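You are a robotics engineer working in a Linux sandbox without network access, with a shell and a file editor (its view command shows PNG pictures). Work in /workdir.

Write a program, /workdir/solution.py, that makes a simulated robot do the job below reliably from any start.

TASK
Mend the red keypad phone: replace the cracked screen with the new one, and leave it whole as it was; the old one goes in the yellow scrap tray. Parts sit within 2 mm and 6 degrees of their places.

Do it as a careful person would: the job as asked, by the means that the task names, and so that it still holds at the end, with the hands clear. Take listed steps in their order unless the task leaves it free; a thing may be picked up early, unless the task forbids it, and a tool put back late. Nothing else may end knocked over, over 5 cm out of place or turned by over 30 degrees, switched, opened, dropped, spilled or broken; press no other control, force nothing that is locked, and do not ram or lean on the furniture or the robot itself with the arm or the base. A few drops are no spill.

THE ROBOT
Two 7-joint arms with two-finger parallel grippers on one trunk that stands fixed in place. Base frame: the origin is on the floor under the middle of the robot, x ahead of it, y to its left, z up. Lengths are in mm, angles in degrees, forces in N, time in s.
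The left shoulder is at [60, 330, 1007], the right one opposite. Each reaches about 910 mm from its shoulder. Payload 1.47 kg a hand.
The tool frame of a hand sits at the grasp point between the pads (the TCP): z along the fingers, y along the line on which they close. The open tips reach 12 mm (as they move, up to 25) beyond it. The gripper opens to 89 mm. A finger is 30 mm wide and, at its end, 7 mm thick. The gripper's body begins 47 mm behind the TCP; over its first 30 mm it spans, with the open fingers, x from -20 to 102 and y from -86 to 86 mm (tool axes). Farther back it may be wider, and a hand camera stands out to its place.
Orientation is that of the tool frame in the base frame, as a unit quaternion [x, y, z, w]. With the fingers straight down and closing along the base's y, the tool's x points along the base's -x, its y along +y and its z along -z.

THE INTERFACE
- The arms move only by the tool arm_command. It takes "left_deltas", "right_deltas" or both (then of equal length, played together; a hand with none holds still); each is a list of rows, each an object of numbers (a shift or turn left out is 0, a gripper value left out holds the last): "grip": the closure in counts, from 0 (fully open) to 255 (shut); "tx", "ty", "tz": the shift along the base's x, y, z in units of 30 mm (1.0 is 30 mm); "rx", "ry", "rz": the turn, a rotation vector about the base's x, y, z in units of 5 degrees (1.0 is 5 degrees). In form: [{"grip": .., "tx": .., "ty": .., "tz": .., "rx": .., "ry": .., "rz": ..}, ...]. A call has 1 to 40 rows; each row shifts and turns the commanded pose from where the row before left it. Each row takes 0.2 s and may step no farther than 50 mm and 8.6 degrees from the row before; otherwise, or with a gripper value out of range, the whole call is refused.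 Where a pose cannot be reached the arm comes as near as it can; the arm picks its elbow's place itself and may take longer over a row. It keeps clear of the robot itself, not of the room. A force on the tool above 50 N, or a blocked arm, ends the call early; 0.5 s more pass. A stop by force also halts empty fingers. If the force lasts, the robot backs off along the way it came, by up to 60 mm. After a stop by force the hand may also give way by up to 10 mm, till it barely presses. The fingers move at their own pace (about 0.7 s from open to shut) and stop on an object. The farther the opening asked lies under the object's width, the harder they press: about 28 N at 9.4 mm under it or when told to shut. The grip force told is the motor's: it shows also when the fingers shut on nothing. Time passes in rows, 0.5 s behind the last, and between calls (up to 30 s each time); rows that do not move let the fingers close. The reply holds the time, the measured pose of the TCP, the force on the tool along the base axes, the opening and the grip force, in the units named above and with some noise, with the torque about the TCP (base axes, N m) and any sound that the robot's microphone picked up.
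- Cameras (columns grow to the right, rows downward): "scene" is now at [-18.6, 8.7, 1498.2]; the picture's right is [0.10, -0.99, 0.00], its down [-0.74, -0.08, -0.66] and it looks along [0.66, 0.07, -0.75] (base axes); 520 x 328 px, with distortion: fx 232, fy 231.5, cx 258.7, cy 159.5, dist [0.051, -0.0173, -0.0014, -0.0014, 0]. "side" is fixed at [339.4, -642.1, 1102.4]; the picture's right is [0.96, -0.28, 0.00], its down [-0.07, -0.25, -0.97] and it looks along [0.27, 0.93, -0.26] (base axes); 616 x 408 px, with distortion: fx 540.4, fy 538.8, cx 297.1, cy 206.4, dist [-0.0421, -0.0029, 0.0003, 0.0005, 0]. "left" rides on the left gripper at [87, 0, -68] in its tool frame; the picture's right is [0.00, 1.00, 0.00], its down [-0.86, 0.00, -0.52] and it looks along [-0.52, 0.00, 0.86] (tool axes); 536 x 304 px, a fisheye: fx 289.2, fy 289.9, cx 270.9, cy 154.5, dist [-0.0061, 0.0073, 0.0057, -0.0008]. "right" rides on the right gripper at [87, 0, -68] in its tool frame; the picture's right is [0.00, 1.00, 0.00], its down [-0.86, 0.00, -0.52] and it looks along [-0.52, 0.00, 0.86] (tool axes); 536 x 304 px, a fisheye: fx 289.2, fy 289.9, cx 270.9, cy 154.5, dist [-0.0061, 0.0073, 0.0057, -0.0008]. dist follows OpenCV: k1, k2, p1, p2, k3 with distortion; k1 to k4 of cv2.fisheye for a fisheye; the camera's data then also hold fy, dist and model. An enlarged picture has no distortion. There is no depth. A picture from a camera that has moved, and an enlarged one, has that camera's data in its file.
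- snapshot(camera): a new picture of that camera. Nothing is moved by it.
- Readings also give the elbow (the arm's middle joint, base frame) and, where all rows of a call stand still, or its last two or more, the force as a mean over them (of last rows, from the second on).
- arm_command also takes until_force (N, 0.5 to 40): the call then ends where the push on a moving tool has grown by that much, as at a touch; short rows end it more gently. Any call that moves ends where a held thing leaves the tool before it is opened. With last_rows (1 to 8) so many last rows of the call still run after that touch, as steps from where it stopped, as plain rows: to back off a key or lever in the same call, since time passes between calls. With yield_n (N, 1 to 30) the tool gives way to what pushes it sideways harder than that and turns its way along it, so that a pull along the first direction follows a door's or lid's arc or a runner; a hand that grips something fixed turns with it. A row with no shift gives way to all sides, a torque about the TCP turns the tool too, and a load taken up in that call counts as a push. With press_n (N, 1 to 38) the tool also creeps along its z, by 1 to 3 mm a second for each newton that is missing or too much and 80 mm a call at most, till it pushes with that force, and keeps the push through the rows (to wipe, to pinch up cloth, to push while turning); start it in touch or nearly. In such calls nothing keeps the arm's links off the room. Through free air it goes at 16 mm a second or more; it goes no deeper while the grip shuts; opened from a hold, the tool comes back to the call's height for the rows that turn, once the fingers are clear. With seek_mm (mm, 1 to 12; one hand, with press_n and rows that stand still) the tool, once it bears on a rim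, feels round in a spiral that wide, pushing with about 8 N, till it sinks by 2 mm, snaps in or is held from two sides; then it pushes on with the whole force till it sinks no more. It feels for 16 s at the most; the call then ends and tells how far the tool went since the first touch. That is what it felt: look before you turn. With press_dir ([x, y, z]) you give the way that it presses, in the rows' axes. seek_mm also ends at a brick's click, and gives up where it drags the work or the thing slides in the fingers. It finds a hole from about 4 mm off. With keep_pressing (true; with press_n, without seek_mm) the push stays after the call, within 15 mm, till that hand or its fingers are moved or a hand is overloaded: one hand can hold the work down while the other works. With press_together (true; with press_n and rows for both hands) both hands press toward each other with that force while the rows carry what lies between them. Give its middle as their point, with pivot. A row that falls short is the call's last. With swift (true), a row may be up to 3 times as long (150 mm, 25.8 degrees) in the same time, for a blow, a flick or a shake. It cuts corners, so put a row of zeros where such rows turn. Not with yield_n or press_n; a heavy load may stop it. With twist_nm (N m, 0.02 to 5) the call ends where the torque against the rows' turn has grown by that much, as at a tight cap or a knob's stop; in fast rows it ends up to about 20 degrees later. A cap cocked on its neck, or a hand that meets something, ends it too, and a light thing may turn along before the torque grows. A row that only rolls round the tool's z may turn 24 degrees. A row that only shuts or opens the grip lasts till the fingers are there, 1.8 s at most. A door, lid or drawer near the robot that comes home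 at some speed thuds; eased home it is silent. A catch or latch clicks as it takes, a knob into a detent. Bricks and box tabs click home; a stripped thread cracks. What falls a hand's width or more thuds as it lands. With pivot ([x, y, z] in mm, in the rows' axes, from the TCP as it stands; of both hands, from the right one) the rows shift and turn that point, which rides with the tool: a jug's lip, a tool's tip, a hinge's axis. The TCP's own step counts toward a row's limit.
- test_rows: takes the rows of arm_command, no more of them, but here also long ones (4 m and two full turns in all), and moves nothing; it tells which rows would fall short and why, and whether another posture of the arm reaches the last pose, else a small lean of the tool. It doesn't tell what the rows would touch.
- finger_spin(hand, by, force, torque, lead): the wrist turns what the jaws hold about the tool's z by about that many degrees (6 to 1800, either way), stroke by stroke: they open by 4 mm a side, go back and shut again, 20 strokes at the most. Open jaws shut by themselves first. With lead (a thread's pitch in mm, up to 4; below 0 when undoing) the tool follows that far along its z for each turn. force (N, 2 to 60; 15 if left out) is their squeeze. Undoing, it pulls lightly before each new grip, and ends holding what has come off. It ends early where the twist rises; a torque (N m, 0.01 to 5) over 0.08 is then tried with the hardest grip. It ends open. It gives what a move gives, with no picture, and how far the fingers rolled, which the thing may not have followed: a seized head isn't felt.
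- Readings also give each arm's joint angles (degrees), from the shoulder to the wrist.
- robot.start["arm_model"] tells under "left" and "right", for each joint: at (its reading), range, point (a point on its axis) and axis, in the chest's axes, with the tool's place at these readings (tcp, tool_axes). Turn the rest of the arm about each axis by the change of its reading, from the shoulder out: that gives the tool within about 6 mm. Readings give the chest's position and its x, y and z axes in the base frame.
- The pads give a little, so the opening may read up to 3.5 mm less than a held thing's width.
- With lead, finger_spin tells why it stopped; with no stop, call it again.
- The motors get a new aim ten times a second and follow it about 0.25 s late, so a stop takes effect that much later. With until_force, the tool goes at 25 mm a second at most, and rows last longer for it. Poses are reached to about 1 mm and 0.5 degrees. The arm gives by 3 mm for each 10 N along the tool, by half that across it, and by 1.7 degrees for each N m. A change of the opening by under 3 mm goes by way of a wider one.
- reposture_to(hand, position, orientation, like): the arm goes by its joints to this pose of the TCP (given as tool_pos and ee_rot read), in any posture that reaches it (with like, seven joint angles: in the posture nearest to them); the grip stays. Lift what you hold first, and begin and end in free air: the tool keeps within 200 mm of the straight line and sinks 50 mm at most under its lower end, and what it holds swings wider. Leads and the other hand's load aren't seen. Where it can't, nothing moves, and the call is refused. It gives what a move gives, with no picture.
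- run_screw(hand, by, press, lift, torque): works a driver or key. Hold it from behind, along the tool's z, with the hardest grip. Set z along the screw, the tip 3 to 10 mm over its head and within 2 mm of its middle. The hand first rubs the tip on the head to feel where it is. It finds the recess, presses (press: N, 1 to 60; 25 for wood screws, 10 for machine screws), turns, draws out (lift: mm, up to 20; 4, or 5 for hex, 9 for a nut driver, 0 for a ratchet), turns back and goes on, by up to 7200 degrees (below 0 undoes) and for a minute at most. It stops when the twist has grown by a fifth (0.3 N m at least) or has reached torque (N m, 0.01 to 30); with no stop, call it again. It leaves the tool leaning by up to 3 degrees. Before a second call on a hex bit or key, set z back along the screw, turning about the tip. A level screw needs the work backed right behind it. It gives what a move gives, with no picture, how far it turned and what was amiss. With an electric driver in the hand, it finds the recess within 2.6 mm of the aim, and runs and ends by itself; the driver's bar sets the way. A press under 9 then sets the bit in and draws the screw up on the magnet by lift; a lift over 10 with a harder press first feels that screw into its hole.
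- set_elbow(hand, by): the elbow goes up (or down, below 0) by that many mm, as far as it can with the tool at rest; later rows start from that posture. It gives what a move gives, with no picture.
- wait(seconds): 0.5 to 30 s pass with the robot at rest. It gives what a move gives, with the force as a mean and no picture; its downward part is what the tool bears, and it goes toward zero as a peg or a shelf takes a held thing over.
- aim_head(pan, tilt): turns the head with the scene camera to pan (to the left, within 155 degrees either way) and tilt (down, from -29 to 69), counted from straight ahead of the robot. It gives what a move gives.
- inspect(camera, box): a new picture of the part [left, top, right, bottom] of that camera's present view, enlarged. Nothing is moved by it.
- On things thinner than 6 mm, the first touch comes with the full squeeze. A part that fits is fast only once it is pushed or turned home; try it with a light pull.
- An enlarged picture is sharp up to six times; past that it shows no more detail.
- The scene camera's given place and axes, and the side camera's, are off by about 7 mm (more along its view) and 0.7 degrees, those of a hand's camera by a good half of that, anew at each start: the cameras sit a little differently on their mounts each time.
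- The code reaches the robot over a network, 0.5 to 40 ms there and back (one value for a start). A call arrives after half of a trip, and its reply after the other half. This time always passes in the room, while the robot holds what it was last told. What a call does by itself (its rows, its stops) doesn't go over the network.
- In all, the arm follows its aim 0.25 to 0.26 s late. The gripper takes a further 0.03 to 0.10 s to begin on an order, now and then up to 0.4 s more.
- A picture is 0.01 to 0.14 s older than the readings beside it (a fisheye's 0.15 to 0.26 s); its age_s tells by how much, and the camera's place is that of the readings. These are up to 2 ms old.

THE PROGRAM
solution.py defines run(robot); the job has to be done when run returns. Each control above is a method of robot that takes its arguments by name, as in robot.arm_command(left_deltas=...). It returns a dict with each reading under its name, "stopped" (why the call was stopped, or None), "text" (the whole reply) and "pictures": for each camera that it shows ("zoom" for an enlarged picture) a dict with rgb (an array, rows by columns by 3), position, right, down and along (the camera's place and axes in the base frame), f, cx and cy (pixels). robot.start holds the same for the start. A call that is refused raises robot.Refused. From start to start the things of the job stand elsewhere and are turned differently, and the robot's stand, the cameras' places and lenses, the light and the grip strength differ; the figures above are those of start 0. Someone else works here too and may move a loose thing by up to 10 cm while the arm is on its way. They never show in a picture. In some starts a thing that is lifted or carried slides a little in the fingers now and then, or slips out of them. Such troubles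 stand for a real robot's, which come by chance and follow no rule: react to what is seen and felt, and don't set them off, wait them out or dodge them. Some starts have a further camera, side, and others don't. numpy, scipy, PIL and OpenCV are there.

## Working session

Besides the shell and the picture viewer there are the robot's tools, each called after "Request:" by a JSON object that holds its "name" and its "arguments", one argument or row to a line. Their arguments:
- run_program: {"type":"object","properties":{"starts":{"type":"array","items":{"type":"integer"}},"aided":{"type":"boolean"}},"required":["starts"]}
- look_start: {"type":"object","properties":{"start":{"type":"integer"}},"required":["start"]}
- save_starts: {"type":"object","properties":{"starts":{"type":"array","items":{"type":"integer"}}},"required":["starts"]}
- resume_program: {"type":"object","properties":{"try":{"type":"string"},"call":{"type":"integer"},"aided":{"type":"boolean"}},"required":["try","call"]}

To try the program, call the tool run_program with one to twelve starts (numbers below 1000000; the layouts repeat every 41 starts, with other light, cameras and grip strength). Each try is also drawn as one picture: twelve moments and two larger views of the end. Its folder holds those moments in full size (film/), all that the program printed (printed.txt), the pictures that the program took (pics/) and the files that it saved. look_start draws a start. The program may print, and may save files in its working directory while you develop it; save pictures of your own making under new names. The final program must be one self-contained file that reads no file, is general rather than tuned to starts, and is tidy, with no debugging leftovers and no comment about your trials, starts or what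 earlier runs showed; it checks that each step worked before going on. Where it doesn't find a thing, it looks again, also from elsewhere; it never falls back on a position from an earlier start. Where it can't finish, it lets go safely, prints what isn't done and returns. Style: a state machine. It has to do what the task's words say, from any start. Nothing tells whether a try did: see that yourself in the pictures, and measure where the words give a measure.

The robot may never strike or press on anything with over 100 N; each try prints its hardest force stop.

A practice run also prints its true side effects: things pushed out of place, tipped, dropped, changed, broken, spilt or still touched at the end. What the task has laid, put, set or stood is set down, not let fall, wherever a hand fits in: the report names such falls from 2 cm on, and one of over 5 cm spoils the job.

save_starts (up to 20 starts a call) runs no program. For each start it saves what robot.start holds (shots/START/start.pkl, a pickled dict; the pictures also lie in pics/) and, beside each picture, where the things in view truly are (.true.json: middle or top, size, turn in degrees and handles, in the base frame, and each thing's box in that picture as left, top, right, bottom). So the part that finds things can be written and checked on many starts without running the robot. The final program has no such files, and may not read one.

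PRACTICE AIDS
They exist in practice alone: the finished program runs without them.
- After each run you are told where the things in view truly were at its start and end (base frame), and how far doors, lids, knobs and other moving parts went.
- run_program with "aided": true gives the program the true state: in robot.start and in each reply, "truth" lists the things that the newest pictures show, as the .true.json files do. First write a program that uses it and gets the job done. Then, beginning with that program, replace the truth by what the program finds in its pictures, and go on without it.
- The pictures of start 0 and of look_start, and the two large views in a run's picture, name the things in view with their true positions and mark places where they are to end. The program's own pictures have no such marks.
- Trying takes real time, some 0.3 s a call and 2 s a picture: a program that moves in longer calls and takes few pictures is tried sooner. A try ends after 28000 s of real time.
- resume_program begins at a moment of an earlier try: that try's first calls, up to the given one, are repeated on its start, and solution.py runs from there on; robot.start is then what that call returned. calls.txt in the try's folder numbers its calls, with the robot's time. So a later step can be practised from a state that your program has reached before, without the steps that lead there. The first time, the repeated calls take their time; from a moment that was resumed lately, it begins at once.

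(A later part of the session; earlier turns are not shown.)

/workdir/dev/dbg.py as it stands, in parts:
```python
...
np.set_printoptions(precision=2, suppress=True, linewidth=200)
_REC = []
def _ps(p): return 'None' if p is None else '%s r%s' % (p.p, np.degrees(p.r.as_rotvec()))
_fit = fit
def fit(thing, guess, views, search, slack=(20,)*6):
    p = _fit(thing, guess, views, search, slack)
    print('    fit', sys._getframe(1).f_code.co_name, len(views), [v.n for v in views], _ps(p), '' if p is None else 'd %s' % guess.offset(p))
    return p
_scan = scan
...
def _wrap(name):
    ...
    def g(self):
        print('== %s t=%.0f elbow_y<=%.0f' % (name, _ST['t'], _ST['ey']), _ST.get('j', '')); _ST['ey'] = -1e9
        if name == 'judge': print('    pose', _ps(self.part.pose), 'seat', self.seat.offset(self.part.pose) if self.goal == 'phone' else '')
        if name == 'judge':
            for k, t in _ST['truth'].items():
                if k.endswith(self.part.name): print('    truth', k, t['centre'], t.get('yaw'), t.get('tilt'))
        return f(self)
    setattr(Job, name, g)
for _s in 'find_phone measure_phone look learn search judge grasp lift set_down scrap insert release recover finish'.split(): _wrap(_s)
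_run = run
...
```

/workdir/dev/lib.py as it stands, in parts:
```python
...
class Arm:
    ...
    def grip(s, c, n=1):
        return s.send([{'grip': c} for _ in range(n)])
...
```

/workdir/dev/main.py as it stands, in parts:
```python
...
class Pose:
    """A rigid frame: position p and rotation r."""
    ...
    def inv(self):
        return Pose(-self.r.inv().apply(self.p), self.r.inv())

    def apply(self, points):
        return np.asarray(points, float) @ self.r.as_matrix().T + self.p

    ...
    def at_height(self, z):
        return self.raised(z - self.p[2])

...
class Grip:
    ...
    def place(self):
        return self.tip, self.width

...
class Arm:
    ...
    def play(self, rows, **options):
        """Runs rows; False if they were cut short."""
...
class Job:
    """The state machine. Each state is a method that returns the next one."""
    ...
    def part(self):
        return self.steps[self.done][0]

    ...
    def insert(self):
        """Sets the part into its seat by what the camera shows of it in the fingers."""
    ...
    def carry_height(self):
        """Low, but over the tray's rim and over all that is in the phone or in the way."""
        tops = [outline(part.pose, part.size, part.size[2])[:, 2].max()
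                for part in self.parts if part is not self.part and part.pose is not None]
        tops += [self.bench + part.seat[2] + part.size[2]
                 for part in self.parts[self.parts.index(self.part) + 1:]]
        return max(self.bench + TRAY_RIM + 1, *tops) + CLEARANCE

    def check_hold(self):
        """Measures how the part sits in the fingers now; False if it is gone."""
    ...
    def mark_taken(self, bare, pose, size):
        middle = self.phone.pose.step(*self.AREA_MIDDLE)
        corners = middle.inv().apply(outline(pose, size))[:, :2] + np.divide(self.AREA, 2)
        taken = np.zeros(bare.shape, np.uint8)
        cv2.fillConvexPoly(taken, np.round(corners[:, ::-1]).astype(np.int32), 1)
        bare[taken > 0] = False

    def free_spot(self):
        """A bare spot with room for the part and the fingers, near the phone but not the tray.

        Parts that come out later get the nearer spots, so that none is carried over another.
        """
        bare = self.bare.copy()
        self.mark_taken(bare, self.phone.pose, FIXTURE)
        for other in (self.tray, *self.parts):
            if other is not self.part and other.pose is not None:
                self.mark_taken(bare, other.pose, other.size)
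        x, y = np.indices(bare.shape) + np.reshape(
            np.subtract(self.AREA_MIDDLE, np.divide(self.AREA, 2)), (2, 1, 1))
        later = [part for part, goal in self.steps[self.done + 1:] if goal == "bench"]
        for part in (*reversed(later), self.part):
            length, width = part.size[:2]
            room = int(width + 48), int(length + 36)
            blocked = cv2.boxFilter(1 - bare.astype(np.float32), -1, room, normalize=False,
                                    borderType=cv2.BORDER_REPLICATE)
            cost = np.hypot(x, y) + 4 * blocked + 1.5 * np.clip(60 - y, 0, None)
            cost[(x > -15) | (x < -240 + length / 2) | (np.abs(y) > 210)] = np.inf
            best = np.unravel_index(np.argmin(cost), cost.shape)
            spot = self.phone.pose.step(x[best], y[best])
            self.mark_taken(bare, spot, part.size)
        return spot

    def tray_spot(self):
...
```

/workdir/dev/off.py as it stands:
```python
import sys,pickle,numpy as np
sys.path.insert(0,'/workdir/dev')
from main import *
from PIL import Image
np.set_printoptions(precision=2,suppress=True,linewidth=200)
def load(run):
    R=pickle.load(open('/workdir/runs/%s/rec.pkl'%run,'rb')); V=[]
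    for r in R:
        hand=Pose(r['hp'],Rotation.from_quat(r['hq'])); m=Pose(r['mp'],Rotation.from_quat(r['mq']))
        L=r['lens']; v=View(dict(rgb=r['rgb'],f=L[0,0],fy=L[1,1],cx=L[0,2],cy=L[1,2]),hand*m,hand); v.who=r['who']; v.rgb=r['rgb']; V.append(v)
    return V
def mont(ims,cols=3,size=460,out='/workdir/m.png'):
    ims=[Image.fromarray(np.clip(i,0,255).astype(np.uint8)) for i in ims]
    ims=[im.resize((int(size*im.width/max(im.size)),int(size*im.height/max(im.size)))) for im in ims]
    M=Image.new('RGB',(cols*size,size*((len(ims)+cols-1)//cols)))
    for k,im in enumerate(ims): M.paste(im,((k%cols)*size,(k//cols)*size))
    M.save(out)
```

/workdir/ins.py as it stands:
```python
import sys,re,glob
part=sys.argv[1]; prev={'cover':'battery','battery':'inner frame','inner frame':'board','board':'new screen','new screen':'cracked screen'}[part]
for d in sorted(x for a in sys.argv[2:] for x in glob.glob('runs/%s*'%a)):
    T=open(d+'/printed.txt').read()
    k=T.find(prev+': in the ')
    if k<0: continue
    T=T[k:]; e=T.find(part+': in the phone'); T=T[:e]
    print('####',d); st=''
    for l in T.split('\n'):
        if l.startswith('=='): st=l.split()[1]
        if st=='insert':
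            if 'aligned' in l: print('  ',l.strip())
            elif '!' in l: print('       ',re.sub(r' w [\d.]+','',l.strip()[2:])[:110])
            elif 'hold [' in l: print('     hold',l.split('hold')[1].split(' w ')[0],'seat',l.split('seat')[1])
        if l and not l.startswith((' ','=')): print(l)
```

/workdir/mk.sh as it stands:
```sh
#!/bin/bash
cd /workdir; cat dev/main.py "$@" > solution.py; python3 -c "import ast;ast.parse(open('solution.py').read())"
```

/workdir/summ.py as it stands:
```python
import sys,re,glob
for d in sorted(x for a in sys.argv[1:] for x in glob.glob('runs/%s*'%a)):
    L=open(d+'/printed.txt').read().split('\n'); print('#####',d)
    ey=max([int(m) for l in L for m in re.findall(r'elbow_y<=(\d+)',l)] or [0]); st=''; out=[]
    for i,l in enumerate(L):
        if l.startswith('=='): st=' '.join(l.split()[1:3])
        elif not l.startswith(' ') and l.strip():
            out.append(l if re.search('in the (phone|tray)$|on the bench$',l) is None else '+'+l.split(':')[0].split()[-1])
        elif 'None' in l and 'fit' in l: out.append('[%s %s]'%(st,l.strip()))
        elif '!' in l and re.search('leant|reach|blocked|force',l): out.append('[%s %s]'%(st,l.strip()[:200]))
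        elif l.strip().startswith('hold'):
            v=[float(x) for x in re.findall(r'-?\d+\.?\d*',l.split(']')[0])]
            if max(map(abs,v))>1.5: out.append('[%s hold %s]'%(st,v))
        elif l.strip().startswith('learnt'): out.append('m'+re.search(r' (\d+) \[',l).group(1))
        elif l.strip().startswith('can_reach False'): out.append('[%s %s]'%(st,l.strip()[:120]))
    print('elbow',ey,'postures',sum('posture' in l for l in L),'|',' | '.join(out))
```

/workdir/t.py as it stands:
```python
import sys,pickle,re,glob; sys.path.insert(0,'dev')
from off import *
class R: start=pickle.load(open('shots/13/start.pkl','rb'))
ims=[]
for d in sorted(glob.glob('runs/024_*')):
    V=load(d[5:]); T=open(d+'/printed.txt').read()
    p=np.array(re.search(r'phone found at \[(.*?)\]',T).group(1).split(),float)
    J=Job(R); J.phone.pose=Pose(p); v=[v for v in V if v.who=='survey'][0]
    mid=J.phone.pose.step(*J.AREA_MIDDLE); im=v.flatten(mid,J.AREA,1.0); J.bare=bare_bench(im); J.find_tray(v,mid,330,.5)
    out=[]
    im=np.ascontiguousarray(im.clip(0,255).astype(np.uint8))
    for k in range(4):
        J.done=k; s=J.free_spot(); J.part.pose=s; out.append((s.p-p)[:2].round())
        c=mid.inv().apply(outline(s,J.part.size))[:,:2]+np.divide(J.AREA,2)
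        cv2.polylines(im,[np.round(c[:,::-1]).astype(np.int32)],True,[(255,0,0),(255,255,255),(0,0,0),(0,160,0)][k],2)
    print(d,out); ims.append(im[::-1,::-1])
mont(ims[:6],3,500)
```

```bash
cd /workdir && python3 - <<'E'
p='dev/main.py'; s=open(p).read()
a='''            self.mark_taken(bare, spot, part.size)
        return spot
'''
assert s.count(a)==1
s=s.replace(a,'''            self.mark_taken(bare, spot, (length + 8, width + 8))
        return spot
''')
open(p,'w').write(s)
E
python3 t.py
```

```text
runs/024_start1 [array([-155.,  145.]), array([-15., 168.]), array([-155.,   60.]), array([-15., 100.])]
runs/024_start10 [array([-155.,  145.]), array([-15., 168.]), array([-155.,   60.]), array([-15., 100.])]
runs/024_start13 [array([-155.,  145.]), array([-15., 168.]), array([-156.,   60.]), array([-15., 100.])]
runs/024_start15 [array([-155.,  145.]), array([-15., 167.]), array([-155.,   60.]), array([-15.,  99.])]
runs/024_start16 [array([-155.,  145.]), array([-15., 168.]), array([-154.,   60.]), array([-15., 100.])]
runs/024_start2 [array([-155.,  145.]), array([-15., 168.]), array([-155.,   60.]), array([-15., 100.])]
runs/024_start3 [array([-155.,  145.]), array([-15., 169.]), array([-154.,   60.]), array([-15., 101.])]
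runs/024_start4 [array([-155.,  145.]), array([-15., 168.]), array([-154.,   60.]), array([-15., 100.])]
runs/024_start6 [array([-155.,  145.]), array([-15., 168.]), array([-154.,   60.]), array([-15., 100.])]
runs/024_start7 [array([-155.,  145.]), array([-15., 167.]), array([-155.,   60.]), array([-15.,  99.])]
runs/024_start8 [array([-155.,  145.]), array([-15., 167.]), array([-154.,   60.]), array([-15.,  99.])]
runs/024_start9 [array([-155.,  145.]), array([-15., 168.]), array([-155.,   60.]), array([-15., 100.])]
```

View /workdir/m.png

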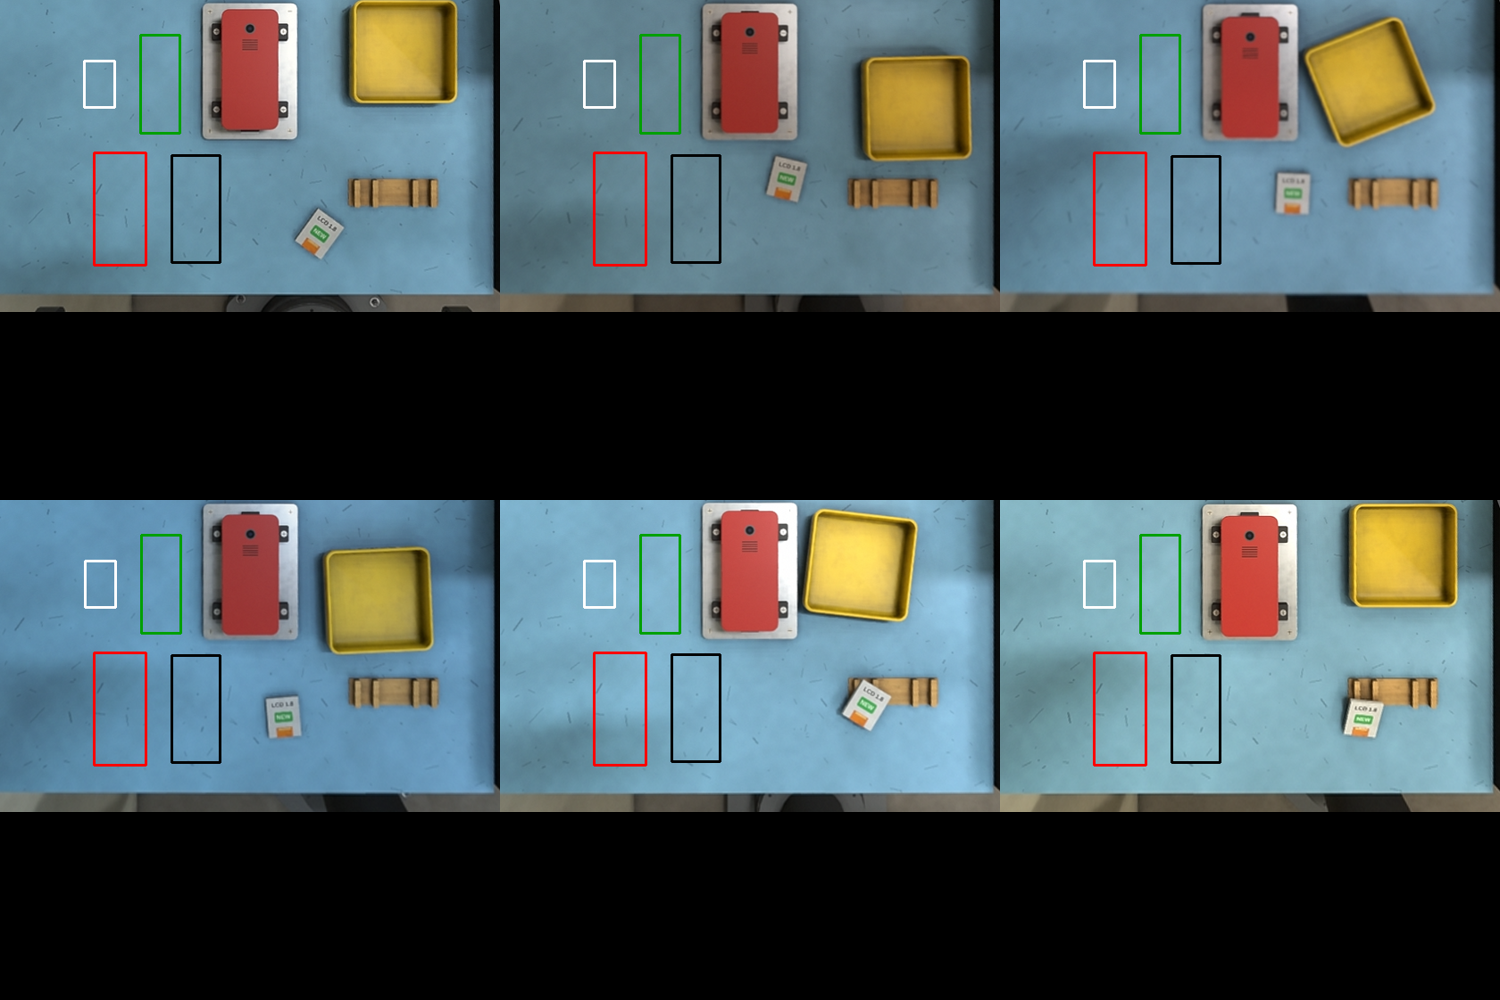

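```bash
cd /workdir && python3 - <<'E'
s=open('dev/dbg.py').read()
s=s.replace("_REC = []\n","""_REC = []
import builtins
_LOG = open('log.txt', 'w')
def print(*a):
    builtins.print(*a, file=_LOG); _LOG.flush()
    if not str(a[0]).startswith((' ', '==')) and not str(a[0]).endswith(('on the bench', 'in the phone', 'in the tray')): builtins.print(*a)
""")
s=s.replace("release recover finish'.split(): _wrap(_s)","release recover finish drag'.split():\n    if hasattr(Job, _s): _wrap(_s)")
s=s.replace("""        if name == 'judge':
            for k""","""        if name in ('judge', 'search'):
            for k""")
open('dev/dbg.py','w').write(s)
for f in ('summ.py','ins.py'):
    t=open(f).read().replace("d+'/printed.txt'","(glob.glob(d+'/log.txt')+[d+'/printed.txt'])[0]"); open(f,'w').write(t)
E
cat > dev/inj.py <<'E'

# ======== practice harness: lets parts fall on purpose
_carry = Job.carry
_INJ = dict(done=set(), rng=None)
def _inj(self, place):
    arm = self.arm
    if _INJ['rng'] is None: _INJ['rng'] = np.random.default_rng(int(abs(self.robot.start['left_tool_pos'][0] * 977 + self.robot.start['right_tool_pos'][1] * 131)) + SEED)
    rng = _INJ['rng']
    goal = place.at_height(self.carry_height()) * self.held.inv()
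    if self.done in _INJ['done'] or self.done not in STEPS or abs(goal.yaw) > 130: return _carry(self, place)
    _INJ['done'].add(self.done)
    rows = arm.rows(arm.aim, goal, 20.0)
    a, b = (arm.aim * self.held).p, (goal * self.held).p
    f = np.linspace(0, 1, 101); d = np.linalg.norm((a + f[:, None] * (b - a) - self.phone.pose.p)[:, :2], axis=1)
    want = rng.uniform(8, 85); f = f[np.argmin(abs(d - want))]
    mid = Pose(arm.aim.p + f * (goal.p - arm.aim.p), Rotation.from_rotvec(f * (goal.r * arm.aim.r.inv()).as_rotvec()) * arm.aim.r)
    r = arm.rows(arm.aim, mid, 20.0)
    r = [*r[:-1], r[-1]] + [dict(rows[0], grip=int(255 * (1 - (self.grip.width + 8) / 89)))]
    arm.play(r); arm.aim = arm.pose
    print('  INJECT', self.part.name, 'at', self.phone.pose.inv().apply((mid * self.held).p))
    return self.check_hold()
Job.carry = _inj
E
echo "SEED=0; STEPS=range(10)" > dev/cfg.py; ./mk.sh dev/dbg.py dev/cfg.py dev/inj.py
```

```text
(no output)
```

Request:
{"name": "run_program", "arguments": {
  "starts": [13,7,11,14],
  "aided": true
}}

```text
start 13: the program ran to its end; ended at 1001 s after 927 calls; force stops 0; side effects: none; picture: runs/025_start13/film.png
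truly, at the start (base frame, mm): new screen middle [415.0, 112.0, 742.0], turned -93.0 degrees; red front shell middle [550.0, 160.0, 760.0], turned -90.0 degrees; red battery cover middle [550.0, 160.0, 768.0], turned -90.0 degrees; yellow scrap tray top [543.0, 33.0, 744.0], turned -158.0 degrees; kitchen scale middle [450.0, -250.0, 787.0], turned -90.0 degrees; kitchen scale tare button middle [364.0, -305.0, 797.0], slid to -0.0 (shut 0.0, open 2.0); third left small parts cabinet drawer middle [655.0, -230.0, 880.0], slid to 0.0 (shut 0.0, open 125.0); yellow scrap tray middle [543.0, 33.0, 752.0], turned -158.0 degrees; bottom left small parts cabinet drawer middle [655.0, -230.0, 807.0], slid to 0.0 (shut 0.0, open 125.0)
truly, at the end (base frame, mm): new screen middle [573.0, 160.0, 759.0], turned -90.0 degrees; red front shell middle [550.0, 160.0, 760.0], turned -90.0 degrees; red battery cover middle [550.0, 160.0, 768.0], turned -90.0 degrees; cracked screen middle [550.0, 70.0, 746.0], turned -68.0 degrees; yellow scrap tray top [543.0, 33.0, 744.0], turned -158.0 degrees; top left small parts cabinet drawer middle [655.0, -230.0, 1026.0], slid to 0.0 (shut 0.0, open 125.0); kitchen scale tare button middle [364.0, -305.0, 797.0], slid to -0.0 (shut 0.0, open 2.0); yellow scrap tray middle [543.0, 33.0, 752.0], turned -158.0 degrees; kitchen scale middle [450.0, -250.0, 787.0], turned -90.0 degrees; second left small parts cabinet drawer middle [655.0, -230.0, 953.0], slid to 0.0 (shut 0.0, open 125.0); phone leaflet middle [847.0, 143.0, 873.0], turned -98.0 degrees; third left small parts cabinet drawer middle [655.0, -230.0, 880.0], slid to 0.0 (shut 0.0, open 125.0); second second small parts cabinet drawer middle [752.0, -230.0, 953.0], slid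 to 0.0 (shut 0.0, open 125.0); bottom left small parts cabinet drawer middle [655.0, -230.0, 807.0], slid to 0.0 (shut 0.0, open 125.0); third second small parts cabinet drawer middle [752.0, -230.0, 880.0], slid to 0.0 (shut 0.0, open 125.0)
truly, parts that move: kitchen scale tare button slides from 0 (shut) to 2 (open) mm: -0 at the start, -0 to -0 on the way, -0 at the end; third left small parts cabinet drawer slides from 0 (shut) to 125 (open) mm: 0 at the start, 0 to 0 on the way, 0 at the end; bottom left small parts cabinet drawer slides from 0 (shut) to 125 (open) mm: 0 at the start, 0 to 0 on the way, 0 at the end; top left drawer slides from 0 (shut) to 280 (open) mm: 0 at the start, 0 to 0 on the way, 0 at the end; top left small parts cabinet drawer slides from 0 (shut) to 125 (open) mm: 0 at the start, 0 to 0 on the way, 0 at the end; second left small parts cabinet drawer slides from 0 (shut) to 125 (open) mm: 0 at the start, 0 to 0 on the way, 0 at the end; second second small parts cabinet drawer slides from 0 (shut) to 125 (open) mm: 0 at the start, 0 to 0 on the way, 0 at the end; third second small parts cabinet drawer slides from 0 (shut) to 125 (open) mm: 0 at the start, 0 to 0 on the way, 0 at the end
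phone found at [550. 160. 740.]
cover: slipped out of the fingers
battery: slipped out of the fingers
inner frame: slipped out of the fingers
board: slipped out of the fingers
cracked screen: slipped out of the fingers
new screen: slipped out of the fingers
new screen: sits askew in the fingers
new screen: did not go home
board: slipped out of the fingers
board: slipped out of the fingers
inner frame: slipped out of the fingers
battery: no longer where it was
battery: slipped out of the fingers
cover: slipped out of the fingers
cover: did not go home
the phone is mended
END 1000.6 168 real 1426 cpu 111

start 7: the program ran to its end; ended at 878 s after 794 calls; force stops 0; side effects: none; picture: runs/025_start7/film.png
truly, at the start (base frame, mm): new screen middle [535.0, -19.0, 748.0], turned -91.0 degrees; red front shell middle [700.0, 160.0, 760.0], turned -90.0 degrees; red battery cover middle [700.0, 160.0, 768.0], turned -90.0 degrees; yellow scrap tray top [720.0, -5.0, 744.0], turned -90.0 degrees; kitchen scale tare button middle [514.0, -305.0, 797.0], slid to -0.0 (shut 0.0, open 2.0); kitchen scale middle [600.0, -250.0, 787.0], turned -90.0 degrees; yellow scrap tray middle [720.0, -5.0, 752.0], turned -90.0 degrees
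truly, at the end (base frame, mm): new screen middle [723.0, 160.0, 759.0], turned -90.0 degrees; red front shell middle [700.0, 160.0, 760.0], turned -90.0 degrees; red battery cover middle [700.0, 160.0, 768.0], turned -90.0 degrees; cracked screen middle [721.0, -9.0, 746.0], turned -90.0 degrees; yellow scrap tray top [720.0, -5.0, 744.0], turned -90.0 degrees; phone leaflet middle [899.0, 263.0, 873.0], turned -91.0 degrees; kitchen scale tare button middle [514.0, -305.0, 797.0], slid to -0.0 (shut 0.0, open 2.0); yellow scrap tray middle [720.0, -5.0, 752.0], turned -90.0 degrees; kitchen scale middle [600.0, -250.0, 787.0], turned -90.0 degrees; third left small parts cabinet drawer middle [804.0, -230.0, 880.0], slid to 0.0 (shut 0.0, open 125.0)
truly, parts that move: kitchen scale tare button slides from 0 (shut) to 2 (open) mm: -0 at the start, -0 to -0 on the way, -0 at the end; top left drawer slides from 0 (shut) to 280 (open) mm: 0 at the start, 0 to 0 on the way, 0 at the end; lower left drawer slides from 0 (shut) to 280 (open) mm: 0 at the start, 0 to 0 on the way, 0 at the end; third left small parts cabinet drawer slides from 0 (shut) to 125 (open) mm: 0 at the start, 0 to 0 on the way, 0 at the end
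phone found at [700.  160.  740.2]
cover: slipped out of the fingers
cover: slipped out of the fingers
battery: slipped out of the fingers
inner frame: slipped out of the fingers
board: slipped out of the fingers
cracked screen: slipped out of the fingers
new screen: slipped out of the fingers
board: slipped out of the fingers
inner frame: slipped out of the fingers
battery: slipped out of the fingers
cover: slipped out of the fingers
the phone is mended
END 878.0 158 real 1270 cpu 107

start 11: the program ran to its end; ended at 1028 s after 891 calls; force stops 0; side effects: none; picture: runs/025_start11/film.png
truly, at the start (base frame, mm): new screen middle [579.0, 150.0, 742.0], turned -56.0 degrees; red front shell middle [700.0, 210.0, 760.0], turned -90.0 degrees; red battery cover middle [700.0, 210.0, 768.0], turned -90.0 degrees; yellow scrap tray top [720.0, 45.0, 744.0], turned -90.0 degrees; kitchen scale tare button middle [514.0, -255.0, 797.0], slid to -0.0 (shut 0.0, open 2.0); kitchen scale middle [600.0, -200.0, 787.0], turned -90.0 degrees; top left small parts cabinet drawer middle [805.0, -180.0, 1026.0], slid to 0.0 (shut 0.0, open 125.0); second left small parts cabinet drawer middle [805.0, -180.0, 953.0], slid to 0.0 (shut 0.0, open 125.0)
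truly, at the end (base frame, mm): new screen middle [723.0, 209.0, 759.0], turned -90.0 degrees; red front shell middle [700.0, 210.0, 760.0], turned -90.0 degrees; red battery cover middle [700.0, 210.0, 768.0], turned -90.0 degrees; cracked screen middle [721.0, 43.0, 746.0], turned -90.0 degrees; yellow scrap tray top [720.0, 45.0, 744.0], turned -90.0 degrees; phone leaflet middle [935.0, 198.0, 873.0], turned -90.0 degrees; kitchen scale tare button middle [514.0, -255.0, 797.0], slid to -0.0 (shut 0.0, open 2.0); yellow scrap tray middle [720.0, 45.0, 752.0], turned -90.0 degrees; kitchen scale middle [600.0, -200.0, 787.0], turned -90.0 degrees; top left small parts cabinet drawer middle [805.0, -180.0, 1026.0], slid to 0.0 (shut 0.0, open 125.0); second left small parts cabinet drawer middle [805.0, -180.0, 953.0], slid to 0.0 (shut 0.0, open 125.0); top second small parts cabinet drawer middle [902.0, -180.0, 1026.0], slid to 0.0 (shut 0.0, open 125.0); third left small parts cabinet drawer middle [805.0, -180.0, 880.0], slid to 0.0 (shut 0.0, open 125.0); second second small parts cabinet drawer middle [902.0, -180.0, 953.0], slid to 0.0 (shut 0.0, open 125.0)
truly, parts that move: kitchen scale tare button slides from 0 (shut) to 2 (open) mm: -0 at the start, -0 to -0 on the way, -0 at the end; top left small parts cabinet drawer slides from 0 (shut) to 125 (open) mm: 0 at the start, 0 to 0 on the way, 0 at the end; second left small parts cabinet drawer slides from 0 (shut) to 125 (open) mm: 0 at the start, 0 to 0 on the way, 0 at the end; third left small parts cabinet drawer slides from 0 (shut) to 125 (open) mm: 0 at the start, 0 to 0 on the way, 0 at the end; top second small parts cabinet drawer slides from 0 (shut) to 125 (open) mm: 0 at the start,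 0 to 0 on the way, 0 at the end; bottom left small parts cabinet drawer slides from 0 (shut) to 125 (open) mm: 0 at the start, 0 to 0 on the way, 0 at the end; third second small parts cabinet drawer slides from 0 (shut) to 125 (open) mm: 0 at the start, 0 to 0 on the way, 0 at the end; second second small parts cabinet drawer slides from 0 (shut) to 125 (open) mm: 0 at the start, 0 to 0 on the way, 0 at the end
phone found at [700.  210.  740.3]
cover: slipped out of the fingers
battery: slipped out of the fingers
inner frame: slipped out of the fingers
board: slipped out of the fingers
board: the fingers found no hold
cracked screen: slipped out of the fingers
new screen: slipped out of the fingers
board: no longer where it was
board: slipped out of the fingers
inner frame: slipped out of the fingers
battery: slipped out of the fingers
cover: slipped out of the fingers
the phone is mended
END 1028.4 172 real 1447 cpu 121

start 14: the program ran to its end; ended at 498 s after 422 calls; force stops 0; side effects: none; picture: runs/025_start14/film.png
truly, at the start (base frame, mm): new screen middle [494.0, 115.0, 742.0], turned -72.0 degrees; red front shell middle [650.0, 160.0, 760.0], turned -90.0 degrees; red battery cover middle [650.0, 160.0, 768.0], turned -90.0 degrees; yellow scrap tray top [614.0, 28.0, 744.0], turned -1.0 degrees; kitchen scale tare button middle [464.0, -305.0, 797.0], slid to -0.0 (shut 0.0, open 2.0); kitchen scale middle [550.0, -250.0, 787.0], turned -90.0 degrees; yellow scrap tray middle [614.0, 28.0, 752.0], turned -1.0 degrees
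truly, at the end (base frame, mm): new screen middle [494.0, 115.0, 742.0], turned -72.0 degrees; green keypad board middle [635.0, 319.0, 743.0], turned -90.0 degrees; small white battery middle [532.0, 293.0, 743.0], turned -90.0 degrees; red front shell middle [650.0, 160.0, 760.0], turned -90.0 degrees; black inner frame middle [482.0, 222.0, 748.0], turned -90.0 degrees; red battery cover middle [498.0, 367.0, 749.0], turned -90.0 degrees; cracked screen middle [637.0, 94.0, 755.0], turned -91.0 degrees; yellow scrap tray top [614.0, 28.0, 744.0], turned -1.0 degrees; kitchen scale tare button middle [464.0, -305.0, 797.0], slid to -0.0 (shut 0.0, open 2.0); yellow scrap tray middle [614.0, 28.0, 752.0], turned -1.0 degrees; kitchen scale middle [550.0, -250.0, 787.0], turned -90.0 degrees; phone leaflet middle [946.0, 141.0, 873.0], turned -101.0 degrees; top left small parts cabinet drawer middle [754.0, -230.0, 1026.0], slid to 0.0 (shut 0.0, open 125.0); second left small parts cabinet drawer middle [754.0, -230.0, 953.0], slid to 0.0 (shut 0.0, open 125.0); third left small parts cabinet drawer middle [754.0, -230.0, 880.0], slid to 0.0 (shut 0.0, open 125.0); top second small parts cabinet drawer middle [851.0, -230.0, 1026.0], slid to 0.0 (shut 0.0, open 125.0)
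truly, parts that move: kitchen scale tare button slides from 0 (shut) to 2 (open) mm: -0 at the start, -0 to -0 on the way, -0 at the end; top left drawer slides from 0 (shut) to 280 (open) mm: 0 at the start, 0 to 0 on the way, 0 at the end; top left small parts cabinet drawer slides from 0 (shut) to 125 (open) mm: 0 at the start, 0 to 0 on the way, 0 at the end; second left small parts cabinet drawer slides from 0 (shut) to 125 (open) mm: 0 at the start, 0 to 0 on the way, 0 at the end; third left small parts cabinet drawer slides from 0 (shut) to 125 (open) mm: 0 at the start, 0 to 0 on the way, 0 at the end; top second small parts cabinet drawer slides from 0 (shut) to 125 (open) mm: 0 at the start, 0 to 0 on the way, 0 at the end
phone found at [650.2 160.  739.9]
cover: slipped out of the fingers
battery: slipped out of the fingers
inner frame: slipped out of the fingers
board: slipped out of the fingers
cracked screen: slipped out of the fingers
giving up: the cracked screen is not to be seen
not done: cracked screen to the tray
not done: new screen to the phone
not done: board to the phone
not done: inner frame to the phone
not done: battery to the phone
not done: cover to the phone
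END 498.3 89 real 729 cpu 90
```

```bash
cd /workdir; python3 summ.py 025 | cut -c1-1800; python3 -c "
import sys; sys.path.insert(0,'dev')
from off import *
V=load('025_start14')
print([(i,v.who) for i,v in enumerate(V)][66:])
mont([V[i].rgb for i in (69,70,71,72,73,74)],cols=3,size=520)
"; awk '/cracked screen: slipped/{f=1} f' runs/025_start14/log.txt | cut -c1-200 | head -24
```

```text
##### runs/025_start11
elbow 335 postures 6 | phone found at [700.  210.  740.3] | m5 | cover: slipped out of the fingers | [look t=72 fit locate 1 [14] None] | [look t=72 fit locate 1 [14] None] | [lift t=113 fit check_hold 1 [20] None] | [lift t=113 hold [-0.31, -0.03, -3.3, -0.11, 0.03, -0.16]] | [set_down t=118 hold [-0.34, -0.01, -3.23, -0.12, -0.02, -0.18]] | [set_down t=118 hold [-0.3, -0.04, -3.31, -0.15, -0.08, -0.18]] | [set_down t=118 hold [-0.22, -0.05, -3.42, -0.16, -0.01, -0.15]] | +cover | m14 | battery: slipped out of the fingers | +battery | m13 | inner frame: slipped out of the fingers | +frame | m13 | board: slipped out of the fingers | [look t=343 fit locate 1 [60] None] | [look t=343 fit locate 1 [60] None] | board: the fingers found no hold | +board | m8 | cracked screen: slipped out of the fingers | +screen | new screen: slipped out of the fingers | [look t=568 fit locate 2 [98, 99] None] | +screen | [grasp t=643 fit grasp 1 [113] None] | board: no longer where it was | [look t=659 fit locate 1 [114] None] | [look t=659 fit locate 1 [114] None] | board: slipped out of the fingers | +board | inner frame: slipped out of the fingers | +frame | battery: slipped out of the fingers | +battery | cover: slipped out of the fingers | +cover | the phone is mended | END 1028.4 172 real 1447 cpu 121
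##### runs/025_start13
elbow 348 postures 22 | phone found at [550. 160. 740.] | m5 | cover: slipped out of the fingers | [look t=69 fit locate 1 [14] None] | [look t=69 fit locate 1 [14] None] | +cover | m14 | battery: slipped out of the fingers | [set_down t=190 hold [-1.7, 0.1, -2.3, -0.0, 2.19, -0.0]] | +battery | m15 | inner frame: slipped out of the fingers | [lift t=262 hold [1.72, -0.08, 0.11, -0.46, -0.12, -0.26]] | [set_down t=266 hold [1.74, -0.13, 0.09, -0.71, -0.13, -0.25]] | +frame | m13 | board: slipped out of the fingers | +board | m8 | cracked screen: slipped out of the fingers | +screen | new screen: slipped out of the fingers | [insert t=480 hold [-1.57, 0.51, -1.88, 0.13, 4.5, -0.04]] | new screen: sits askew in the fingers | [set_down t=483 hold [-2.99, 0.53, -2.79, 0.18, 7.99, -0.04]] | new screen: did not go home | +screen | board: slipped out of the fingers | board: slipped out of the fingers | +board | inner frame: slipped out of the fingers | +frame | [grasp t=775 fit grasp 3 [133, 134, 135] None] | battery: no longer where it was | battery: slipped out of the fingers | +battery | cover: slipped out of the fingers | [look t=899 fit locate 1 [155] None] | [look t=899 fit locate 1 [155] None] | [insert t=946 hold [-0.58, -0.06, 1.04, -0.2, 2.57, -0.11]] | cover: did not go home | [insert t=946 hold [-0.57, -0.03, 1.01, -0.23, 2.51, -0.18]] | [insert t=946 hold [-0.76, -0.02, 1.26, -0.25, 2.43, -0.19]] | +cover | the phone is mended | END 1000.6 168 real 1426 cpu 111
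##### runs/025_start14
elbow 320 postures 7 | phone found at [650.2 160.  739.9] | m5 | cover: slipped out of the fingers | [look t=73 fit locate 1 [14] None] | [look t=73 fit locate 1 [14] None] | +cover | m14 | battery: slipped out of the fingers | +battery | m14 | inner frame: slipped out of the fingers | [lift t=266 hold [1.9, 0.08, -0.26, -0.26, -0.89, -0.68]] | [set_down t=270 hold [1.84, -0.01, -0.2, -0.62, -0.94, -0.66]] | +frame | m12 | board: slipped out of the fingers | +board | m8 | cracked screen: slipped out of the fingers | [look t=396 fit locate 1 [73] None] | [look t=396 fit locate 1 [73] None] | [search t=401 fit locate 1 [75] None] | [search t=401 fit locate 1 [75] None] | [search t=401 fit locate 1 [76] None] | [search t=401 fit locate 1 [76] None] | [search t=401 fit locate 1 [77] None] | [search t=401 fit locate 1 [77] None] | [search t=401 fit locate 1 [79] None] | [search t=401 fit locate 1 [79] None] | [search t=401 fit locate 1 [80] None] | [search t=401 fit locate 1 [80] None] | [search t=401 fit locate 1 [81] None] | [search t=401 fit locate 1 [81] None] | [search t=401 fit locate 1 [83] None] | [search t=401 fit locate 1 [83] None] | [search t=401 fit locate 1 [84] None] | [search t=401 fit locate 1 [84] None] | [search t=401 fit locate 1 [86] None] | [search t=401 fit locate 1 [86] None] | [search t=401 fit locate 1 [87] None] | [search t=401 fit locate 1 [87] None] | [search t=401 fit locate 1 [88] None] | [search t=401 fit locate 1 [88] None] | giving up: the cracked screen is not to be seen | not done: cracked screen to the tray | not done: new screen to the phone | not done: board to the phone | not done: inner frame to the phone | not done: battery to the phone | not done: cover to the phone | END 498.3 89 real 729 cpu 90
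##### runs/025_start7
elbow 331 postures 5 | phone found at [700.  160.  740.2] | m5 | cover: slipped out of the fingers | [look t=74 fit locate 1 [14] None] | [look t=74 fit locate 1 [14] None] | cover: slipped out of the fingers | [look t=125 fit locate 1 [21] None] | [look t=125 fit locate 1 [21] None] | +cover | m14 | battery: slipped out of the fingers | +battery | m14 | inner frame: slipped out of the fingers | +frame | m12 | board: slipped out of the fingers | +board | m8 | cracked screen: slipped out of the fingers | [scrap t=428 hold [0.18, 0.31, 0.15, 0.13, 1.58, -0.24]] | +screen | new screen: slipped out of the fingers | [lift t=510 hold [0.64, 0.52, -2.88, 0.43, 0.72, -0.94]] | [insert t=514 hold [0.51, 0.54, -2.79, 0.55, 0.74, -1.08]] | [insert t=514 hold [0.56, 0.59, -2.93, 0.59, 0.82, -1.11]] | +screen | board: slipped out of the fingers | +board | inner frame: slipped out of the fingers | +frame | battery: slipped out of the fingers | +battery | cover: slipped out of the fingers | [look t=800 fit locate 1 [147] None] | [look t=800 fit locate 1 [147] None] | +cover | the phone is mended | END 878.0 158 real 1270 cpu 107
[(66, 'part_picture'), (67, 'part_picture'), (68, 'part_picture'), (69, 'survey'), (70, 'part_picture'), (71, 'part_picture'), (72, 'part_picture'), (73, 'part_picture'), (74, 'survey'), (75, 'part_picture'), (76, 'part_picture'), (77, 'part_picture'), (78, 'survey'), (79, 'part_picture'), (80, 'part_picture'), (81, 'part_picture'), (82, 'survey'), (83, 'part_picture'), (84, 'part_picture'), (85, 'survey'), (86, 'part_picture'), (87, 'part_picture'), (88, 'part_picture')]
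cracked screen: slipped out of the fingers
== look t=396 elbow_y<=231 [30.3, 37.3, -13.5, 92.0, 29.7, 50.1, -89.9]
    scan locate cracked screen 0.70 [648.62  60.16 739.85] r[ 0.   0.  -0.6]
    scan locate cracked screen 0.68 [648.04  59.57 731.86] r[-16.     0.08  -0.59]
    fit locate 1 [73] None 
    scan locate cracked screen 0.69 [649.53  60.38 729.55] r[ 0.25 48.   -0.56]
    fit locate 1 [73] None 
== search t=401 elbow_y<=230 [62.8, 33.6, -40.7, 105.1, 24.9, 41.7, 11.2]
    truth cracked screen [637.0, 94.0, 755.0] -91.0 50
    scan find_tray scrap tray 0.76 [612.64  25.07 739.85] r[ 0.    0.   -0.28]
    scan search cracked screen 0.75 [279.53 167.39 764.85] r[ -0.    -0.   -30.28]
    posture [70.6, 10.3, -57.0, 87.1, 6.2, 77.5, 14.1] -> [80.1, 11.3, -21.2, 123.6, -7.0, 41.2, 64.3]
    scan locate cracked screen 0.43 [ 347.5  -127.23  777.85] r[ 0.    0.   95.72]
    scan locate cracked screen 0.63 [ 345.02 -136.73  767.56] r[  2.35 -25.04  89.43]
    fit locate 1 [75] None 
    scan locate cracked screen 0.68 [ 350.22 -137.25  772.28] r[-20.24 -52.16  84.23]
    fit locate 1 [75] None 
    scan locate cracked screen 0.64 [ 370.82 -148.27  753.85] r[  0.     0.   -90.28]
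    scan locate cracked screen 0.66 [ 368.91 -149.58  745.85] r[ 25.41   1.05 -93.91]
    fit locate 1 [76] None 
    scan locate cracked screen 0.67 [ 377.56 -150.91  769.38] r[ 22.42 -50.54 -79.24]
    fit locate 1 [76] None 
    scan locate cracked screen 0.57 [ 370.22 -158.17  741.85] r[  -0.     -0.   -166.28]
    scan locate cracked screen 0.62 [ 371.89 -166.94  736.57] r[  27.41  -19.65 -168.1 ]
```

View /workdir/m.png

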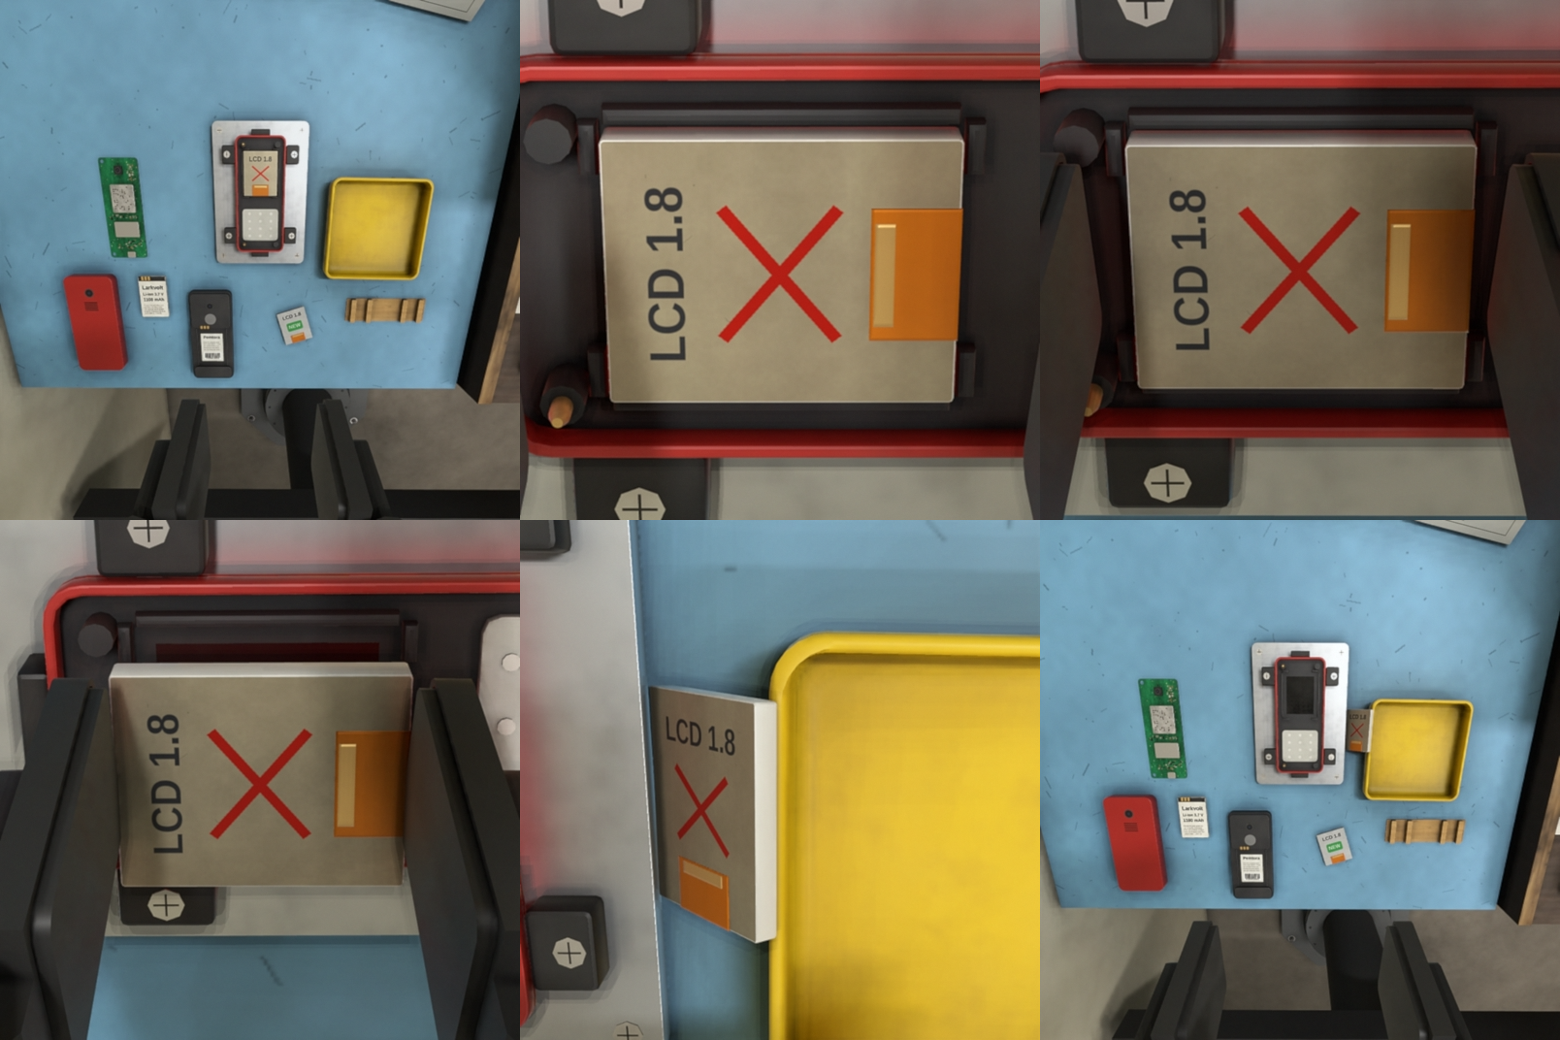

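```bash
cd /workdir && python3 -c "
import sys; sys.path.insert(0,'dev')
from off import *
ims=[]
for r,ks in (('025_start11',(14,60,98,99,113,114)),('025_start13',(14,155)),('025_start7',(14,21,147)),('025_start14',(14,))):
    V=load(r); ims+=[V[k].rgb for k in ks]
mont(ims,cols=4,size=420)
"; for r in 11 13 7 14; do grep -A6 -E "INJECT (cover|board)" runs/025_start$r/log.txt | grep -E "INJECT|scan|None" | cut -c1-150; grep -A1 "^== search" runs/025_start$r/log.txt | grep truth; done
```

```text
  INJECT cover at [-37.86  34.66  43.7 ]
    scan locate cover 0.94 [668.11 272.45 742.35] r[0.   0.   0.03]
    scan locate cover 0.97 [659.62 271.99 732.14] r[  0.   -16.     0.03]
    fit locate 1 [14] None 
  INJECT board at [-58.54  20.65  34.4 ]
    scan locate board 0.46 [656.55 215.46 778.35] r[0.   0.   5.89]
    scan locate board 0.48 [656.94 222.66 784.89] r[-17.45  14.41   0.88]
    fit locate 1 [60] None 
  INJECT board at [-21.81  10.28  34.03]
    scan locate board 0.81 [678.82 218.84 766.35] r[0.   0.   0.06]
    scan locate board 0.79 [678.78 218.8  766.35] r[0.   0.   0.06]
  INJECT cover at [-3.33 48.11 43.71]
    scan locate cover 0.95 [698.59 275.43 740.35] r[ 0.    0.   12.09]
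    scan locate cover 0.99 [698.23 276.71 739.97] r[-15.83  -2.38   7.05]
    truth red battery cover [670.0, 272.0, 758.0] -91.0 18
    truth green keypad board [610.0, 285.0, 743.0] -41.0 0
    truth new screen [579.0, 150.0, 742.0] -56.0 0
    truth new screen [657.0, 147.0, 747.0] -91.0 17
    truth green keypad board [545.0, 284.0, 743.0] -87.0 0
  INJECT cover at [-23.7   21.7   44.34]
    scan locate cover 0.96 [527.39 193.61 740.01] r[ 0.    0.   17.73]
    scan locate cover 0.97 [518.07 189.03 730.04] r[-12.56 -18.88  12.56]
    fit locate 1 [14] None 
  INJECT board at [-6.89 62.34 33.96]
    scan locate board 0.92 [542.57 232.28 742.01] r[0.   0.   0.35]
    scan locate board 0.93 [542.69 231.88 742.12] r[-16.    -0.05   0.34]
  INJECT board at [-8.11 68.99 34.69]
    scan locate board 0.92 [541.72 230.07 742.01] r[ 0.    0.   -0.23]
    scan locate board 0.94 [541.88 229.52 742.17] r[-16.     0.03  -0.23]
  INJECT cover at [-1.16 16.68 43.08]
    scan locate cover 0.97 [549.16 187.73 740.01] r[ 0.    0.   -0.26]
    scan locate cover 0.98 [550.83 193.56 731.14] r[-16.     0.04  -0.26]
    fit locate 1 [155] None 
    truth red battery cover [533.0, 195.0, 770.0] -73.0 29
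    truth new screen [415.0, 112.0, 742.0] -93.0 0
    truth red battery cover [550.0, 183.0, 770.0] -90.0 28
  INJECT cover at [-28.14  26.33  43.45]
    scan locate cover 0.94 [677.65 214.76 740.24] r[ 0.   0.  30.1]
    scan locate cover 0.96 [673.42 209.49 739.1 ] r[-10.51 -20.24  24.77]
    fit locate 1 [14] None 
  INJECT board at [-49.22  19.86  33.64]
    scan locate board 0.79 [646.2  173.71 754.24] r[0.   0.   0.29]
    scan locate board 0.81 [647.68 175.64 762.26] r[16.    0.04  0.29]
  INJECT board at [-36.08  14.3   34.15]
    scan locate board 0.80 [661.85 177.1  766.24] r[0.   0.   0.03]
    scan locate board 0.78 [661.83 177.07 766.24] r[0.   0.   0.03]
  INJECT cover at [-12.52  15.65  43.59]
    scan locate cover 0.78 [690.32 200.3  740.24] r[  0.     0.   -18.15]
    scan locate cover 0.94 [689.31 204.93 730.72] r[-18.93 -12.49 -12.98]
    fit locate 1 [147] None 
    truth red battery cover [684.0, 218.0, 767.0] -58.0 29
    truth red battery cover [586.0, 302.0, 749.0] -90.0 0
    truth new screen [535.0, -19.0, 748.0] -91.0 14
    truth red battery cover [692.0, 209.0, 765.0] -88.0 35
  INJECT cover at [-26.36  24.76  45.26]
    scan locate cover 0.95 [625.41 211.23 739.85] r[ 0.    0.   23.62]
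    scan locate cover 0.97 [618.9  210.23 730.32] r[  3.3  -15.77  23.47]
    fit locate 1 [14] None 
  INJECT board at [-4.96 52.   34.  ]
    scan locate board 0.94 [644.66 227.56 741.85] r[ 0.    0.   -0.89]
    scan locate board 0.92 [644.68 227.09 741.99] r[-16.     0.12  -0.88]
    truth red battery cover [632.0, 214.0, 767.0] -61.0 30
    truth cracked screen [637.0, 94.0, 755.0] -91.0 50
```

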